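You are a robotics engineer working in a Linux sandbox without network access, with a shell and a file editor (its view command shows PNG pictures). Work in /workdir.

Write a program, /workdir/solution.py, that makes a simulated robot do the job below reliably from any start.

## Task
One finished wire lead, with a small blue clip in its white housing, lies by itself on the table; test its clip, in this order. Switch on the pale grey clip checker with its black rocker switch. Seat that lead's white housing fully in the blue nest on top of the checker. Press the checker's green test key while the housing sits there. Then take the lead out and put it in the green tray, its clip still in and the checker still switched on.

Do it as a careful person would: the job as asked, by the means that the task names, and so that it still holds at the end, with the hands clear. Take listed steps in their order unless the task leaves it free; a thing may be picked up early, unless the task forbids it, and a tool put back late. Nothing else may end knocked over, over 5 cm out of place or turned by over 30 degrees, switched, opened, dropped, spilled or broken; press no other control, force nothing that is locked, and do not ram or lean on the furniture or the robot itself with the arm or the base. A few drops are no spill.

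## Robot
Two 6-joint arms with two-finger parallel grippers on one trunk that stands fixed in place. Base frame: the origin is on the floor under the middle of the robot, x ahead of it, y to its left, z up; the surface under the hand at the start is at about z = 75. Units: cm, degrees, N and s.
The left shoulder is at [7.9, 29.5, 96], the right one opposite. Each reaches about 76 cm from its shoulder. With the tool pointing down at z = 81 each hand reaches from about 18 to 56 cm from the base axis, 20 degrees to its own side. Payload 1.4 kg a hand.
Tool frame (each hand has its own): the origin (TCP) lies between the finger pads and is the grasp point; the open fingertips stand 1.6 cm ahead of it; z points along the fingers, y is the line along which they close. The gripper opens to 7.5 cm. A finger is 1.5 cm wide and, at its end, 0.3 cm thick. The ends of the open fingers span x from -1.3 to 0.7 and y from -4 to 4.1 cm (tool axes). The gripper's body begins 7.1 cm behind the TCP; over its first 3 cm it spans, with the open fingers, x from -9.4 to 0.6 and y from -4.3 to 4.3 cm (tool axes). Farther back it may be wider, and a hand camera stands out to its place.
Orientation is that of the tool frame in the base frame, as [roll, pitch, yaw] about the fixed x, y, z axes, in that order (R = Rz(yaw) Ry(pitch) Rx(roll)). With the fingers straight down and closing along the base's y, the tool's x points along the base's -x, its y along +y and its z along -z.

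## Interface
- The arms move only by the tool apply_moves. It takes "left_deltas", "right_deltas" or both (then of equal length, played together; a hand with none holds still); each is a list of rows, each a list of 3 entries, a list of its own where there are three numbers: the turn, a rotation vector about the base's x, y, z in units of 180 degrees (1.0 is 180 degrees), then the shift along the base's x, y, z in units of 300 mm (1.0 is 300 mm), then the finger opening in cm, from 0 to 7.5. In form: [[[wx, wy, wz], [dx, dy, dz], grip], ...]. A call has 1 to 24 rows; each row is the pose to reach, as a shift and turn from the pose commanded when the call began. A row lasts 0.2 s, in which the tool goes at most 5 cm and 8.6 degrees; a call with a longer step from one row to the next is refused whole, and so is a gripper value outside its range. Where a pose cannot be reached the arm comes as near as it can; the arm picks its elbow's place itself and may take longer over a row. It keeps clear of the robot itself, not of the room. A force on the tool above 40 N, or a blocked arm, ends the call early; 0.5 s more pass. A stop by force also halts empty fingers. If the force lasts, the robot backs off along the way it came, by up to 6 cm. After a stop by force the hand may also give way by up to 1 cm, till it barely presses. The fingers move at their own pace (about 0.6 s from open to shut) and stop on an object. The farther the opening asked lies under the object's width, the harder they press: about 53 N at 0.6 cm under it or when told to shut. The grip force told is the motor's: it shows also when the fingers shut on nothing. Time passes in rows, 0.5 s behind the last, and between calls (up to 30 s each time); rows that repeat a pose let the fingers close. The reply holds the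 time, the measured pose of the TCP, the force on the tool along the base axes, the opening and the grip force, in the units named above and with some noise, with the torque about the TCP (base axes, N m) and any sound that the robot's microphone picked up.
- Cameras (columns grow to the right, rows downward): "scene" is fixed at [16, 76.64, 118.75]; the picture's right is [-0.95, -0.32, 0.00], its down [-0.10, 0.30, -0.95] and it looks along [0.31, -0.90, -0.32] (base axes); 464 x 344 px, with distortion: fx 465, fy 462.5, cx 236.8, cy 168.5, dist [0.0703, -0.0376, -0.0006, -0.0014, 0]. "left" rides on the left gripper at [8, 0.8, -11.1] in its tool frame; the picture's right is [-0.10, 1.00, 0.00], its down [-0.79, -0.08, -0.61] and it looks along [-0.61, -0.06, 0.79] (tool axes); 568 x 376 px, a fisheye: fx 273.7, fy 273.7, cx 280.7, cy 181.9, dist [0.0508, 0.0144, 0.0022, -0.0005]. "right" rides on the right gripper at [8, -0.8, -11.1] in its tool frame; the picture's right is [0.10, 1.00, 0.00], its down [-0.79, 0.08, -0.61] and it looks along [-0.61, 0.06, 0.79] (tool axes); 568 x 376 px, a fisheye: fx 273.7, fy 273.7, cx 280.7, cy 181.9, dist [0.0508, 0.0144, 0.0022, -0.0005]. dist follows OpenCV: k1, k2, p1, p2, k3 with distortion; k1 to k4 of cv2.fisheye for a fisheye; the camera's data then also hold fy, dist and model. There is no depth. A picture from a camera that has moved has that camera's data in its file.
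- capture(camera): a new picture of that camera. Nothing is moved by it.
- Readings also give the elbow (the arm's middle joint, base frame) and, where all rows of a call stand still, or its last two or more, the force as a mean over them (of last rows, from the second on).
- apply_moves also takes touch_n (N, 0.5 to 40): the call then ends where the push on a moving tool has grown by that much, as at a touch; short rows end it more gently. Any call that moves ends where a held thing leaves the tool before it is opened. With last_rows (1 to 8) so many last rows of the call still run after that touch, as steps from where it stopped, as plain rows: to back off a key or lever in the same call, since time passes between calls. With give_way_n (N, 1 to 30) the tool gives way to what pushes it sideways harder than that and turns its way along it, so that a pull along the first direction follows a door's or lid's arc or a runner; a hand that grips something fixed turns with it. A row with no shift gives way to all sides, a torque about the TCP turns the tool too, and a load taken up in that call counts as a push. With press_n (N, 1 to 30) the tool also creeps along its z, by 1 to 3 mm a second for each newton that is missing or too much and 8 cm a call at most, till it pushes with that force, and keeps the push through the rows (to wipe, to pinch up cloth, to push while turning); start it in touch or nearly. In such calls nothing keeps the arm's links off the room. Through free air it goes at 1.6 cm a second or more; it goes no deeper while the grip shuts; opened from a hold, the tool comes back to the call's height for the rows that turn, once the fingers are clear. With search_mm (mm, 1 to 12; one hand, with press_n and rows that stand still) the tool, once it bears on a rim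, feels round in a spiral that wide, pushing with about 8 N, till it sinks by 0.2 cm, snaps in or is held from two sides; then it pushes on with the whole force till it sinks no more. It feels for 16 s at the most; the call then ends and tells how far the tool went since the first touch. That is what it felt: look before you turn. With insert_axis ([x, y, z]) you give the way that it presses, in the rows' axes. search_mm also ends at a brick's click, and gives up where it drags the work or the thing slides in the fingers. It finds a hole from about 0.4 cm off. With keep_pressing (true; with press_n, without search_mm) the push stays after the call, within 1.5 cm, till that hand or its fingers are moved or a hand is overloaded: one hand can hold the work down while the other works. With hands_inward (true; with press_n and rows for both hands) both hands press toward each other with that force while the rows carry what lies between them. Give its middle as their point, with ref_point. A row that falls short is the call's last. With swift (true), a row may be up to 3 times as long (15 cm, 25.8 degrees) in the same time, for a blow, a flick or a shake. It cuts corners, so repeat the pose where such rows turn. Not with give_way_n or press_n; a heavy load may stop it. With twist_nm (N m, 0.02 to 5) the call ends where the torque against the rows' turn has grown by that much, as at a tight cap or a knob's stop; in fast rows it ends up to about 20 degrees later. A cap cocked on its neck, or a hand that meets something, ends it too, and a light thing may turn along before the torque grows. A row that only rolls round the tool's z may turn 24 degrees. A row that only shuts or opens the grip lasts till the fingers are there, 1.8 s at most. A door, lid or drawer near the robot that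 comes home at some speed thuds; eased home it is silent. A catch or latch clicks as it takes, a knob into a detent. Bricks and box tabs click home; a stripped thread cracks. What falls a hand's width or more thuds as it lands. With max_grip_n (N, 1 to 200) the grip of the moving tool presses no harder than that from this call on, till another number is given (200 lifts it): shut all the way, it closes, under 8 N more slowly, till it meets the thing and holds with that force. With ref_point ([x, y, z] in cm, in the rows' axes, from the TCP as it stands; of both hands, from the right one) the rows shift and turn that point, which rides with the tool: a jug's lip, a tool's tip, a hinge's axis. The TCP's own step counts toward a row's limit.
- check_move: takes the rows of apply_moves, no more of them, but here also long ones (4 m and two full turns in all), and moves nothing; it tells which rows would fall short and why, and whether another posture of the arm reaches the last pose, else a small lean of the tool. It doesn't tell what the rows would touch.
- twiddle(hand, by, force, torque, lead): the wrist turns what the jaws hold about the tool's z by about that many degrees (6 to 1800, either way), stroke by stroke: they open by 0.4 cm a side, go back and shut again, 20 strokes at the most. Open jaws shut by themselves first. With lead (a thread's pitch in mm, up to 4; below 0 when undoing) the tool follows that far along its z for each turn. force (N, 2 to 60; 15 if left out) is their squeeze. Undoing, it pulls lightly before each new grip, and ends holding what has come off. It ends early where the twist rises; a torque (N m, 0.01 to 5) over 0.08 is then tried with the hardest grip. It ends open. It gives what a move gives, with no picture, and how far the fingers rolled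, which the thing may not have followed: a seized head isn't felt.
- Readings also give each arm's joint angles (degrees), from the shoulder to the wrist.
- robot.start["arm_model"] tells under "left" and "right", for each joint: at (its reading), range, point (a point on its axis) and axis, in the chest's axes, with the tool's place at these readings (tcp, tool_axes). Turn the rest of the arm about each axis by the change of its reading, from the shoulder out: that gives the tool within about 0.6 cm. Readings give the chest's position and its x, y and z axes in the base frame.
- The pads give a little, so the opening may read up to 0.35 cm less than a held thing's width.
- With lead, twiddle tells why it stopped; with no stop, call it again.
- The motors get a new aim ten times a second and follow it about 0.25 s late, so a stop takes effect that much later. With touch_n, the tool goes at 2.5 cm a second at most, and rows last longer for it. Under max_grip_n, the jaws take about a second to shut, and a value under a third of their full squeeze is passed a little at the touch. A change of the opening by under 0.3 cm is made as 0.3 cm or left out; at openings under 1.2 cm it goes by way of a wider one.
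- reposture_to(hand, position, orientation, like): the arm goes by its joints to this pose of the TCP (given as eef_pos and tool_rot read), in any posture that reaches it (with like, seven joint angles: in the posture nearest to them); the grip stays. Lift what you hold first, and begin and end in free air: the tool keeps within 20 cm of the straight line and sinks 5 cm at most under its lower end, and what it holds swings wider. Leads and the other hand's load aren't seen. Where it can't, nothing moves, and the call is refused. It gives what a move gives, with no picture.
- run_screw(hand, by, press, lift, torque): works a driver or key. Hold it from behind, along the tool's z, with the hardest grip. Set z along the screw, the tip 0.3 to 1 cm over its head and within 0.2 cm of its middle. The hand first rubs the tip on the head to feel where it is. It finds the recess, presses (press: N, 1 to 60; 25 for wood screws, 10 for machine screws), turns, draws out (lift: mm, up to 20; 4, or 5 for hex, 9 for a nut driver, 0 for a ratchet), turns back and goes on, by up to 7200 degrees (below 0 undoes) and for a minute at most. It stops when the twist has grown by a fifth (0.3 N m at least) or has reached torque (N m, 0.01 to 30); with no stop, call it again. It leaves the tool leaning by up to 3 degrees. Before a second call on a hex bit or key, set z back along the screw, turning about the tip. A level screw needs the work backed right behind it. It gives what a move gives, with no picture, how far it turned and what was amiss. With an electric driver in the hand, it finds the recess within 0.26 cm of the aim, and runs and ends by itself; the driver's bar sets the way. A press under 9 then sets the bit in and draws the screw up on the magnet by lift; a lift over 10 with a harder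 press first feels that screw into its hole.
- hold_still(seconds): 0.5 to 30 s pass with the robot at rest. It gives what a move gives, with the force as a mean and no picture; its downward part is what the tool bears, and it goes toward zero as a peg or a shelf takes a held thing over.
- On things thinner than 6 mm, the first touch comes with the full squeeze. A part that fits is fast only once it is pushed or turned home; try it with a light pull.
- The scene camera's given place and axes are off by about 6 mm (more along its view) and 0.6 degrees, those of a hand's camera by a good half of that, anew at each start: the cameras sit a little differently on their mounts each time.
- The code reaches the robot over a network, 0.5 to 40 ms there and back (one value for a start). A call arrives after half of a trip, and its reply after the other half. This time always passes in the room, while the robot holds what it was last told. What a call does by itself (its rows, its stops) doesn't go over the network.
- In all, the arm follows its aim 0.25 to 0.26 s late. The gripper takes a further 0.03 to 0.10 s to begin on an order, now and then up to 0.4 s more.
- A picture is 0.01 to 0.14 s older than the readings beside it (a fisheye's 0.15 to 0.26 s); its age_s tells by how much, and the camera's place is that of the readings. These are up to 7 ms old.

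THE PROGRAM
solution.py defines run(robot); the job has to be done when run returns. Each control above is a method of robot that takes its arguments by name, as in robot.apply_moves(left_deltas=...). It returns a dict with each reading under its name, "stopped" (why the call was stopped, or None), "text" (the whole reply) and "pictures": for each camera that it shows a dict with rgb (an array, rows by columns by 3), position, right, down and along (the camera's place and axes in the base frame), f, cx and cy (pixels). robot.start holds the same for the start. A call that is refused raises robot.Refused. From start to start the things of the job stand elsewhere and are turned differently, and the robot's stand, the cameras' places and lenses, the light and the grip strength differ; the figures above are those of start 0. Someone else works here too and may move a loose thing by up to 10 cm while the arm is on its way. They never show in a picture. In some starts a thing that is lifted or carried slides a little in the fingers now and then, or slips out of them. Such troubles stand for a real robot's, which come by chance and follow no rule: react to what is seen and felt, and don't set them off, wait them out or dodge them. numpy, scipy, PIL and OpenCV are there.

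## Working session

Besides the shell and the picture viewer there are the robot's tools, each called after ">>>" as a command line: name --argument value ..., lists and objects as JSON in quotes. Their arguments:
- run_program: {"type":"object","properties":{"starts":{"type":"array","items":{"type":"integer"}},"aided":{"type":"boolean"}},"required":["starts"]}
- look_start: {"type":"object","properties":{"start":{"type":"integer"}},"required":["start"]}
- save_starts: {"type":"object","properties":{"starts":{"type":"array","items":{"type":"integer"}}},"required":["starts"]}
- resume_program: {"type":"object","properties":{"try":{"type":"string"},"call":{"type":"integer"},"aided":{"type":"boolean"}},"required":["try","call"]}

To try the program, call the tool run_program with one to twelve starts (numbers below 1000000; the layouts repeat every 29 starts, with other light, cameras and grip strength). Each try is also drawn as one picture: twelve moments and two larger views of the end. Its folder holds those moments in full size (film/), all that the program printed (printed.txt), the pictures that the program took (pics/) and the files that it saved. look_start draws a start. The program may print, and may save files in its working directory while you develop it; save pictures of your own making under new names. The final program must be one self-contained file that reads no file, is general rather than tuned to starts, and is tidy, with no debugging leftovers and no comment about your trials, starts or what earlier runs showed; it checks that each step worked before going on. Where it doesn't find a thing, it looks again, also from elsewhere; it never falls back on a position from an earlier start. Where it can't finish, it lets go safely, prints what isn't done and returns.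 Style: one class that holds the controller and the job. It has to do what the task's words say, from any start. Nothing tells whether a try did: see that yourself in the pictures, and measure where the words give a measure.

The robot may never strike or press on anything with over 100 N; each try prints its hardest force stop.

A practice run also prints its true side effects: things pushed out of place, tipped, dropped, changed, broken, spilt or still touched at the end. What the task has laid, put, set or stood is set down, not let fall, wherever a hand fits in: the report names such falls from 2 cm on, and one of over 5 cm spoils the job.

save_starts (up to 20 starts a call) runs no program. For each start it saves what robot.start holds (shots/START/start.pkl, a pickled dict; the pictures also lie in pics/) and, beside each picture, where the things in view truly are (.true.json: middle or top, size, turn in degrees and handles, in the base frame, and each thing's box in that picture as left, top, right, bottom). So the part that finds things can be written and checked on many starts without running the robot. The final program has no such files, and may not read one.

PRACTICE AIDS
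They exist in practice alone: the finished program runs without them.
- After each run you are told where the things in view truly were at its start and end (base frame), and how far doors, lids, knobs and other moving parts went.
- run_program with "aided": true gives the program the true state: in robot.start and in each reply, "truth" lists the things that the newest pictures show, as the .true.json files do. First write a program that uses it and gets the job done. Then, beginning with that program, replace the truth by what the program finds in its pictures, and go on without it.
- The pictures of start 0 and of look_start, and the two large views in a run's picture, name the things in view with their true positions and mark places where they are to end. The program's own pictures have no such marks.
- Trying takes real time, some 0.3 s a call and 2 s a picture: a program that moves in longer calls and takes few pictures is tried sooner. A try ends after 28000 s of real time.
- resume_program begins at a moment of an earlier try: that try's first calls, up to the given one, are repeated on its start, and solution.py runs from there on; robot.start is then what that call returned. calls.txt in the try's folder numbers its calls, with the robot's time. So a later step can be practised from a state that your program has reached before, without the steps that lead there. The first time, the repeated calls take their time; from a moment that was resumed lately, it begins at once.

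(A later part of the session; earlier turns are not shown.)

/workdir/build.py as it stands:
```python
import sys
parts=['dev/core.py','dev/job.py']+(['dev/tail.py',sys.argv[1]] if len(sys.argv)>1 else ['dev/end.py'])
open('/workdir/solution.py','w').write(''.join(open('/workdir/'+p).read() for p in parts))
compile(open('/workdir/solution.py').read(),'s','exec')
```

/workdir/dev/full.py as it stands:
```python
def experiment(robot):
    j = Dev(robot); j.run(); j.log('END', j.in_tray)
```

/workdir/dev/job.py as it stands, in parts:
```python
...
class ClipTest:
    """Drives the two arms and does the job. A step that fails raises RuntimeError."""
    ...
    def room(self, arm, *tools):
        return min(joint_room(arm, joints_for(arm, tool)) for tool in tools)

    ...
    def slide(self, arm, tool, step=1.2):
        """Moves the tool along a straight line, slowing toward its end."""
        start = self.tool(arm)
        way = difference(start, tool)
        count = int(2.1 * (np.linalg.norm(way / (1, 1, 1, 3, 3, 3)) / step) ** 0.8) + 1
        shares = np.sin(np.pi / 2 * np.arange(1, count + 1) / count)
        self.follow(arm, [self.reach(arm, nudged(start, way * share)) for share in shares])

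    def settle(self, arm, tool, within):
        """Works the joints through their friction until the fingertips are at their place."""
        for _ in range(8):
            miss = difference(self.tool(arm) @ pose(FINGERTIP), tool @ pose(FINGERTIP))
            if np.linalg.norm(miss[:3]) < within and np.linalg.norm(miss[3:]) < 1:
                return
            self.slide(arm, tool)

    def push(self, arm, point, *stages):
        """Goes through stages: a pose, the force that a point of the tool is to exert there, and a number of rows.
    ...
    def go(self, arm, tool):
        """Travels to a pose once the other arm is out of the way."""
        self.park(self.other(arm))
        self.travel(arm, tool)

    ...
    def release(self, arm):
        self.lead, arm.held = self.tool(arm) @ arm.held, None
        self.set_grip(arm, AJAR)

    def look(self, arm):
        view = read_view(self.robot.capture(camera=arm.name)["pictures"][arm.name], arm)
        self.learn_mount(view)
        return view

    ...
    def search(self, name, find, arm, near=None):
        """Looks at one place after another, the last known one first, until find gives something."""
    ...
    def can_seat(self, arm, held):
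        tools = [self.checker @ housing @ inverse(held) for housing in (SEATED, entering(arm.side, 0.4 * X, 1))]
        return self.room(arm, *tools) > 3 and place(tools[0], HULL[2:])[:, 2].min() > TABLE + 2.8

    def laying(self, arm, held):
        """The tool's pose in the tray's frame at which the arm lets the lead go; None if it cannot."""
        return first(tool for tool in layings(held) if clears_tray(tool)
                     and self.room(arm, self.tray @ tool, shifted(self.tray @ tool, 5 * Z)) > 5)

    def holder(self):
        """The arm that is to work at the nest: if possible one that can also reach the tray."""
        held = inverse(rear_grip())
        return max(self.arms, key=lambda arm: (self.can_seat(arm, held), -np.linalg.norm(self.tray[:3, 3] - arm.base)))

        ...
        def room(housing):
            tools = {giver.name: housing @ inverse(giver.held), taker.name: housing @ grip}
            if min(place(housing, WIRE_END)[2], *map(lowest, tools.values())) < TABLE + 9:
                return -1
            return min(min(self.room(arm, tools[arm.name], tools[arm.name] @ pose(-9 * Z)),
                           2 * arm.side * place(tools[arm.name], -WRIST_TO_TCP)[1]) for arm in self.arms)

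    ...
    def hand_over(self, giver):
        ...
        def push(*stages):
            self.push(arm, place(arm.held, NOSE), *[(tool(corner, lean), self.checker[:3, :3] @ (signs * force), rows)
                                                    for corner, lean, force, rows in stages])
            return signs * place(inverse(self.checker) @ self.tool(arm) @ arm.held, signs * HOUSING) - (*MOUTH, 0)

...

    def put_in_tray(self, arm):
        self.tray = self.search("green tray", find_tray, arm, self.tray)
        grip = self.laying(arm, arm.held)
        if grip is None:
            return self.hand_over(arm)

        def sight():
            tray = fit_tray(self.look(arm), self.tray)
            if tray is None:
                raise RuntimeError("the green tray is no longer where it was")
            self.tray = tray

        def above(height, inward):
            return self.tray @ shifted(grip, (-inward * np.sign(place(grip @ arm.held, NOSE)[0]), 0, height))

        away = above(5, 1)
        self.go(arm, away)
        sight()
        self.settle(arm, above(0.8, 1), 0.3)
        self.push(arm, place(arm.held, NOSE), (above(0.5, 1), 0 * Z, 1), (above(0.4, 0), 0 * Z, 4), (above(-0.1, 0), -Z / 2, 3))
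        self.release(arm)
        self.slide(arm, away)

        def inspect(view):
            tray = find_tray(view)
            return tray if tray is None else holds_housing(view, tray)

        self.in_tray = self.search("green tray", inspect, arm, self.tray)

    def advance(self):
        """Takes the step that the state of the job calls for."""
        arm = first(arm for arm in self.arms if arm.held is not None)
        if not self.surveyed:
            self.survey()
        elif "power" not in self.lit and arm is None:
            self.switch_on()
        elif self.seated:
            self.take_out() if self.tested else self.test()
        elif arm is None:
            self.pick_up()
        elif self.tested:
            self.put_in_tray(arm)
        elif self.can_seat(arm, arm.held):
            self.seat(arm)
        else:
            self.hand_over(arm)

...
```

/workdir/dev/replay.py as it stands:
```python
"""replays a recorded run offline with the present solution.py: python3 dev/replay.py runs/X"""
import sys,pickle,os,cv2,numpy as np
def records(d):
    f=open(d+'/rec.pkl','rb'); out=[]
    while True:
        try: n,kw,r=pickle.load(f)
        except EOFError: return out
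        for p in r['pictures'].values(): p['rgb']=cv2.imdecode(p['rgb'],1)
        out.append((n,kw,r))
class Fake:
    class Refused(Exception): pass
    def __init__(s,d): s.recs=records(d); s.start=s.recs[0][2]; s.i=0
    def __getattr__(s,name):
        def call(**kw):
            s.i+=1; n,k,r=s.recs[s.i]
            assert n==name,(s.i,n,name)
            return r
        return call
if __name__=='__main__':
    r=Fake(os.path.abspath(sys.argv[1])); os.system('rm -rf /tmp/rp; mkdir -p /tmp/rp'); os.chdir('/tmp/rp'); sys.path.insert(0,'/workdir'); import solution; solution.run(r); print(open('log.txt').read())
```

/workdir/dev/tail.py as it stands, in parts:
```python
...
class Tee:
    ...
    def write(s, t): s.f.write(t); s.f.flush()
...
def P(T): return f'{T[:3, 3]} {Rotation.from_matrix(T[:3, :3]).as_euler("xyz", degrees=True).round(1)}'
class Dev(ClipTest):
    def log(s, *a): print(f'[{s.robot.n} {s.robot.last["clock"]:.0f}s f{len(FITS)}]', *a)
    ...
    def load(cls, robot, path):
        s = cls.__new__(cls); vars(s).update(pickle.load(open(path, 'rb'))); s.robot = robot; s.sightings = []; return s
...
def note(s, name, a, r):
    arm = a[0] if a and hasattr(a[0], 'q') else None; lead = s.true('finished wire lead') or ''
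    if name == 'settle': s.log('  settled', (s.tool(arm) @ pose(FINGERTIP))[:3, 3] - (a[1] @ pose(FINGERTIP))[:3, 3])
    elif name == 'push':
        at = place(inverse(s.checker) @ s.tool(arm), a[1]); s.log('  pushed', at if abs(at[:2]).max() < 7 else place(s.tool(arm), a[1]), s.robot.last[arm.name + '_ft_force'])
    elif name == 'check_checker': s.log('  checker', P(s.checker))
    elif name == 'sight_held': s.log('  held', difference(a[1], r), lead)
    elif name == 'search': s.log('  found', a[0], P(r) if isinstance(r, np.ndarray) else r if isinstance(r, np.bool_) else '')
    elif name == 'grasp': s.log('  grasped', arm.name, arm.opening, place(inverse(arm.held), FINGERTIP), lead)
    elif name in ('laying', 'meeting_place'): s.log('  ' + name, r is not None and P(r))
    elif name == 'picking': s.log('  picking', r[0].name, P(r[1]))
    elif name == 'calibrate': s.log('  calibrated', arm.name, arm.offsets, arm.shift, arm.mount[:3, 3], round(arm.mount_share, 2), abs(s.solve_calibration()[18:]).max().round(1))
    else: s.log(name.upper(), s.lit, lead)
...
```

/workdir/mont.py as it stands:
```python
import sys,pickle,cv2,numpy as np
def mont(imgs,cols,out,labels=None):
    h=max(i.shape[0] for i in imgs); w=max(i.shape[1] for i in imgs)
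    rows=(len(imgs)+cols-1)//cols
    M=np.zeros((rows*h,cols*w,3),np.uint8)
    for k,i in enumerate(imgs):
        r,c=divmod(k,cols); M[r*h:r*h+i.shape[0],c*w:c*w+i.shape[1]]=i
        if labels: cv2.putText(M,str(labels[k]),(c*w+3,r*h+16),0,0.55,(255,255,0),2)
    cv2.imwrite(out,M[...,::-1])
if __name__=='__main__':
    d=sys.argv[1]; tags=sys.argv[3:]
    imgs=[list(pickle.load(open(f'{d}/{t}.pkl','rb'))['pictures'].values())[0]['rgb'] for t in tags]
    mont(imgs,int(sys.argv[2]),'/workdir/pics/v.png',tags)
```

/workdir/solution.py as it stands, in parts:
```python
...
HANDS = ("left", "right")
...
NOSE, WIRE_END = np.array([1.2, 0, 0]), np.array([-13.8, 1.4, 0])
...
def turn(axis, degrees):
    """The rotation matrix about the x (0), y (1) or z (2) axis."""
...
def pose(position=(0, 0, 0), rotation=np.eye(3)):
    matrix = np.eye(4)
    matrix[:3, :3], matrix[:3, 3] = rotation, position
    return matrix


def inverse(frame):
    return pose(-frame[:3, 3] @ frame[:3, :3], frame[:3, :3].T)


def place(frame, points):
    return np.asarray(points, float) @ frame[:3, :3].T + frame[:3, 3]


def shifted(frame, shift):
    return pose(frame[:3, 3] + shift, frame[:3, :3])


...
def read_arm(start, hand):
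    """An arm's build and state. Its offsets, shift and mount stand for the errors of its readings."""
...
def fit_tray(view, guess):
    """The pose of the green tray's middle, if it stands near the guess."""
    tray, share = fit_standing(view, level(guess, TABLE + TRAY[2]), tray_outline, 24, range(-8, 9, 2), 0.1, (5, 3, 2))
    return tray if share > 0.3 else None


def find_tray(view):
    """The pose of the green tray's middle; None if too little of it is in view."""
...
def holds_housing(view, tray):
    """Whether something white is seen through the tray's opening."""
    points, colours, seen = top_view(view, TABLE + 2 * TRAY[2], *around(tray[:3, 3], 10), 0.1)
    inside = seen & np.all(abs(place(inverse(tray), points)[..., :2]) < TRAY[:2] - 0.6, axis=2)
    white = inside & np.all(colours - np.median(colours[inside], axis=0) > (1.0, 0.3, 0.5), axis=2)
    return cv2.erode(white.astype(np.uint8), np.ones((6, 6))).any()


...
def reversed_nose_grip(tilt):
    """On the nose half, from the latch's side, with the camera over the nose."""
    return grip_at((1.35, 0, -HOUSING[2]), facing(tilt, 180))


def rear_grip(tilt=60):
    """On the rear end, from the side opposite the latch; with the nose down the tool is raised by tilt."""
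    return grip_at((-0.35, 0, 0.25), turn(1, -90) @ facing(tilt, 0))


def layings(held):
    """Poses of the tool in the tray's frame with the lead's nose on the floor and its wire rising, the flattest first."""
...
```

```bash
cd /workdir && for s in 14 16 19 20 23 26; do tail -8 runs/019_start$s/log.txt | head -5 | cut -c1-130; echo; done; python3 pv.py runs/019_start14 4 -4:; cat pv.py | head -20; ls runs/019_start14/film | head -20
```

```text
[105 205s f37]   found green tray [39.3  16.13 76.2 ] [ 0.   0.  15.3]
[105 205s f37]   laying [-4.52 -1.42  0.78] [ 179.5  -24.8 -171.1]
[108 210s f38]   settled [-0.06  0.05 -0.02]
[109 212s f38]   pushed [32.11 12.43 76.12] [-0.4, -0.3, 3.7]
[113 219s f39]   found green tray True

[103 198s f36]   found green tray [40.83 13.76 76.17] [  0.   0. 139.]
[103 198s f36]   laying [4.56 1.42 0.78] [179.5 -25.3   8.9]
[106 202s f37]   settled [-0.08  0.02 -0.04]
[107 205s f37]   pushed [33.51 17.23 76.01] [-3.9, 1.6, 3.4]
[111 210s f38]   found green tray True

[121 206s f37]   found green tray [57.07 15.67 76.32] [ 0.   0.  81.4]
[121 206s f37]   laying [-4.54 -1.42  0.78] [ 179.5  -25.1 -171.1]
[124 213s f38]   settled [-0.11 -0.03 -0.04]
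[125 215s f38]   pushed [57.57  8.26 76.15] [1.4, -0.3, 2.3]
[129 223s f39]   found green tray True

[125 216s f40]   found green tray [43.04 20.98 76.11] [ 0.  0. 77.]
[125 216s f40]   laying [4.61 1.43 0.78] [179.5 -25.1   8.9]
[128 223s f41]   settled [-0.06 -0.02 -0.09]
[129 225s f41]   pushed [42.32 28.79 76.18] [-5.0, 2.3, 5.2]
[133 233s f42]   found green tray True

[110 210s f39]   found green tray [40.24 13.63 76.32] [  0.    0.  151.8]
[110 210s f39]   laying [4.56 1.42 0.78] [179.5 -25.    8.9]
[113 215s f40]   settled [-0.11 -0.06 -0.02]
[114 217s f40]   pushed [32.31 15.76 76.17] [0.1, 0.6, 3.6]
[118 222s f41]   found green tray True

[122 214s f45]   found green tray [55.35 19.34 76.02] [  0.    0.  132.9]
[122 214s f45]   laying [ 4.73 -0.67  1.18] [163.3 -20.2 -10.9]
[132 226s f46]   settled [-0.03  0.04 -0.03]
[133 228s f46]   pushed [51.39 25.88 76.24] [4.2, -2.5, 2.8]
[137 235s f47]   found green tray True

"""pv.py rundir cols [a:b ...] : montage of the captured pictures"""
import sys; sys.path.insert(0,'/workdir/dev')
from replay import records
from mont import mont
import numpy as np
r=records(sys.argv[1]); pics=[(i,k,p['rgb']) for i,(n,kw,x) in enumerate(r) if n=='capture' for k,p in x['pictures'].items()]
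sel=[]
for a in sys.argv[3:]:
    lo,_,hi=a.partition(':'); sel+=pics[int(lo or 0):int(hi) if hi else None] if _ else [p for p in pics if p[0]==int(lo)]
sel=sel or pics
mont([((p[2]/255.)**.8*255).astype(np.uint8) for p in sel],int(sys.argv[2]),'/workdir/pics/p.png',[f'{p[0]} {p[1]}' for p in sel])
00_0s.png
01_20s.png
02_46s.png
03_60s.png
04_75s.png
05_100s.png
06_114s.png
07_135s.png
08_155s.png
09_173s.png
10_205s.png
11_221s.png
```

```bash
cd /workdir && cat > tr.py <<'E'
"""tr.py RUNDIR a b: truth of lead in the green tray's frame for calls a..b (aided runs)"""
import sys,pickle,numpy as np
f=open(sys.argv[1]+'/rec.pkl','rb'); a,b=int(sys.argv[2]),int(sys.argv[3]); n=0; T={}
while True:
    try: name,kw,rep=pickle.load(f)
    except EOFError: break
    for t in rep.get('truth') or []: T[t['name']]=t
    if a<=n<=b:
        l,t=T['finished wire lead'],T['pass tray']; y=np.radians(t['yaw']); d=np.array(l['centre'])-t['centre']
        print(n,name,np.round([d[0]*np.cos(y)+d[1]*np.sin(y),-d[0]*np.sin(y)+d[1]*np.cos(y),d[2]],1),l['centre'],l['yaw'],l.get('tilt'),t['centre'],rep.get('left_gripper_width'),rep.get('right_gripper_width'))
    n+=1
E
tail -8 runs/019_start21/log.txt | cut -c1-120; python3 tr.py runs/019_start21 118 125; python3 tr.py runs/019_start15 123 129;  python3 tr.py runs/019_start22 109 115; python3 tr.py runs/019_start14 107 113
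```

```text
[116 209s f37]   found green tray [62.69  7.46 76.04] [ 0.   0.  12.3]
[116 209s f37]   laying [-6.56  1.34  2.41] [175.2  24.7 160.9]
[120 214s f38]   settled [ 0.12 -0.06  0.04]
[121 216s f38]   pushed [55.23  7.89 75.42] [0.4, -0.1, 3.4]
[125 222s f39]   found green tray True
[125 222s f39] PUT_IN_TRAY {'pass', 'power'} ([58.1, 7.6, 76.0], -91.0, 84, None)
[126 225s f39] END True
real time 489
118 capture [ 5.6 -1.5  5.2] [57.7, 7.4, 81.6] -95.0 35 [63.5, 7.2, 76.4] None None
119 apply_moves [ 5.4 -1.6  0.9] [57.9, 7.5, 77.3] -95.0 36 [63.5, 7.2, 76.4] 0.97 2.75
120 apply_moves [ 5.1 -1.4  1.1] [58.2, 7.4, 77.5] -95.0 35 [63.5, 7.2, 76.4] 0.97 2.75
121 apply_moves [ 6.  -1.9  0.2] [57.2, 7.7, 76.6] -94.0 36 [63.5, 7.2, 76.4] 0.97 2.75
122 apply_moves [ 5.2 -1.6 -0.4] [58.1, 7.6, 76.0] -91.0 84 [63.5, 7.2, 76.4] 2.77 2.75
123 apply_moves [ 5.2 -1.6 -0.4] [58.1, 7.6, 76.0] -91.0 84 [63.5, 7.2, 76.4] 2.77 2.75
124 apply_moves [ 5.2 -1.6 -0.4] [58.1, 7.6, 76.0] -91.0 84 [63.5, 7.2, 76.4] 2.77 2.75
125 capture [ 5.2 -1.6 -0.4] [58.1, 7.6, 76.0] -91.0 84 [63.5, 7.2, 76.4] None None
123 capture [-5.4  1.1  4.6] [50.7, 15.0, 81.0] -129.0 60 [55.3, 12.0, 76.4] None None
124 apply_moves [-5.3  1.3  0.4] [50.9, 15.2, 76.8] -128.0 60 [55.3, 12.0, 76.4] 0.99 2.75
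125 apply_moves [-5.9  1.3  0.1] [50.2, 15.4, 76.4] -128.0 59 [55.2, 12.0, 76.3] 0.99 2.75
126 apply_moves [-6.   0.7 -0.4] [49.9, 14.9, 76.0] 148.0 92 [55.2, 12.0, 76.4] 2.79 2.75
127 apply_moves [-6.   0.7 -0.4] [49.9, 14.9, 76.0] 148.0 92 [55.2, 12.0, 76.4] 2.79 2.75
128 apply_moves [-6.   0.7 -0.4] [49.9, 14.9, 76.0] 148.0 92 [55.2, 12.0, 76.4] 2.79 2.75
129 capture [-6.   0.7 -0.4] [49.9, 14.9, 76.0] 148.0 92 [55.2, 12.0, 76.4] None None
109 capture [-5.2  1.6  5.2] [54.5, 20.5, 81.5] -131.0 55 [58.6, 16.9, 76.3] None None
110 apply_moves [-5.5  1.7  0.9] [54.3, 20.7, 77.2] -132.0 55 [58.6, 16.9, 76.3] 0.97 2.75
111 apply_moves [-6.4  1.5  0.1] [53.4, 20.9, 76.4] -132.0 55 [58.6, 16.9, 76.3] 0.97 2.75
112 apply_moves [-6.2  1.6 -0.4] [53.6, 20.9, 75.9] -132.0 90 [58.6, 16.9, 76.3] 2.77 2.75
113 apply_moves [-6.2  1.6 -0.4] [53.6, 20.9, 75.9] -132.0 90 [58.6, 16.9, 76.3] 2.77 2.75
114 apply_moves [-6.2  1.6 -0.4] [53.6, 20.9, 75.9] -132.0 90 [58.6, 16.9, 76.3] 2.77 2.75
115 capture [-6.2  1.6 -0.4] [53.6, 20.9, 75.9] -132.0 90 [58.6, 16.9, 76.3] None None
107 capture [-4.9 -1.7  4.6] [34.5, 13.3, 80.9] -67.0 84 [38.7, 16.3, 76.3] None None
108 apply_moves [-5.2 -1.6  0.5] [34.1, 13.3, 76.8] -66.0 84 [38.7, 16.3, 76.3] 0.99 2.75
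109 apply_moves [-6.1 -1.5 -0.2] [33.2, 13.2, 76.1] -66.0 84 [38.7, 16.3, 76.3] 0.99 2.75
110 apply_moves [-6.  -1.4 -0.5] [33.6, 12.4, 75.8] -64.0 90 [38.9, 15.6, 76.3] 2.78 2.75
111 apply_moves [-6.  -1.4 -0.5] [33.6, 12.4, 75.8] -64.0 90 [38.9, 15.6, 76.3] 2.78 2.75
112 apply_moves [-6.  -1.4 -0.5] [33.6, 12.4, 75.8] -64.0 90 [38.9, 15.6, 76.3] 2.78 2.75
113 capture [-6.  -1.4 -0.5] [33.6, 12.4, 75.8] -64.0 90 [38.9, 15.6, 76.3] None None
```

```bash
cd /workdir && python3 - <<'E'
j=open('dev/job.py').read()
old=j[j.index('    def laying(self, arm, held):'):j.index('    def holder(self):')]
new='''    def laying(self, arm, held, tray):
        """The tool's poses in a tray's frame: high over it, low over it, and where the lead is let go; or None."""
        for tool in filter(clears_tray, layings(held)):
            inward = -np.sign(place(tool @ held, NOSE)[0]) * X
            way = [shifted(tool, inward + 5 * Z), shifted(tool, inward + 0.8 * Z), tool]
            if self.room(arm, *tray @ way) > 8:
                return way

'''
j=j.replace(old,new)
old=j[j.index('    def put_in_tray(self, arm):'):j.index('    def advance(self):')]
new='''    def lay_down(self, arm, low, laid):
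        """Slides the nose to its place, feels for the ground and lets go just over it."""
        self.settle(arm, low, 0.3)
        self.push(arm, place(arm.held, NOSE), (shifted(low, -0.3 * Z), 0 * Z, 1), (shifted(laid, 0.4 * Z), 0 * Z, 4),
                  (shifted(laid, -0.1 * Z), -Z / 2, 3))
        self.slide(arm, shifted(self.tool(arm), 0.3 * Z))
        self.release(arm)
        self.slide(arm, shifted(low, 4 * Z))

    def put_in_tray(self, arm):
        self.tray = self.search("green tray", find_tray, arm, self.tray)
        way = self.laying(arm, arm.held, self.tray)
        if way is None:
            return self.hand_over(arm)
        self.go(arm, self.tray @ way[0])
        tray = fit_tray(self.look(arm), self.tray)
        if tray is None:
            raise RuntimeError("the green tray is no longer where it was")
        self.tray = tray
        self.lay_down(arm, *tray @ way[1:])

        def inspect(view):
            tray = find_tray(view)
            return tray if tray is None else holds_housing(view, tray)

        self.in_tray = self.search("green tray", inspect, arm, self.tray)

'''
j=j.replace(old,new)
open('dev/job.py','w').write(j)
t=open('dev/tail.py').read()
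t=t.replace("elif name in ('laying', 'meeting_place'): s.log('  ' + name, r is not None and P(r))","elif name in ('laying', 'meeting_place'): s.log('  ' + name, r is not None and P(r[-1] if name == 'laying' else r))")
open('dev/tail.py','w').write(t)
E
cat > dev/t_plan.py <<'E'
import sys,pickle,time; sys.path.insert(0,'/workdir'); import os; os.chdir('/tmp')
from solution import *
lay=pickle.load(open('/workdir/dev/layouts.pkl','rb'))
def rise(w,held): return w and round(np.degrees(np.arcsin(-(w[-1]@held)[2,0])))
for s,(c,t,yaw) in enumerate(lay):
    st=pickle.load(open(f'/workdir/shots/{s}/start.pkl','rb'))
    j=ClipTest.__new__(ClipTest); j.arms=[read_arm(st,h) for h in HANDS]; j.tested=False
    j.checker=pose(c+(23.5,7.7,5.3)); j.tray=pose(t,turn(2,yaw)); j.lead=pose(c)
    R,N=inverse(rear_grip()),inverse(reversed_nose_grip(8))
    print(s,[j.can_seat(a,R) for a in j.arms],[rise(j.laying(a,h,j.tray),h) for h in (R,N) for a in j.arms],end=' | ' if s%2==0 else '\n')
E
python3 build.py dev/full.py && python3 dev/t_plan.py
```

```text
0 [np.True_, np.True_] [50, None, -1, None] | 1 [np.True_, np.True_] [35, 19, 0, 3]
2 [np.True_, np.True_] [11, 50, 0, 15] | 3 [False, np.True_] [58, None, 3, None]
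4 [np.True_, np.True_] [5, 13, 0, 6] | 5 [np.True_, np.True_] [19, 21, 0, None]
6 [np.True_, np.True_] [5, 21, 0, 0] | 7 [np.True_, np.True_] [5, 40, 0, 0]
8 [np.True_, np.True_] [11, 58, 0, 8] | 9 [np.True_, np.True_] [30, 32, 0, 11]
10 [np.True_, np.True_] [11, 55, 0, 18] | 11 [np.True_, np.True_] [5, 52, 0, -3]
12 [np.True_, np.True_] [20, 43, 0, 6] | 13 [np.True_, np.True_] [16, 5, 0, 0]
14 [np.True_, np.True_] [5, 33, 0, 1] | 15 [np.True_, np.True_] [35, 19, 0, 3]
16 [np.True_, np.True_] [5, 14, 0, 1] | 17 [np.True_, np.True_] [5, 55, 0, 14]
18 [np.True_, False] [30, None, 0, None] | 19 [np.True_, np.True_] [5, 64, 0, 12]
20 [np.True_, np.True_] [5, 55, 0, 14] | 21 [np.True_, np.True_] [60, 69, -3, 28]
22 [np.True_, np.True_] [40, None, 0, None] | 23 [np.True_, np.True_] [10, 11, 0, 1]
24 [np.True_, np.True_] [28, 69, 5, None] | 25 [np.True_, np.True_] [5, 60, 0, 21]
26 [np.True_, False] [14, None, 0, None] | 27 [np.True_, np.True_] [11, 64, 0, 26]
28 [np.True_, np.True_] [35, 55, 0, 11] | 
```

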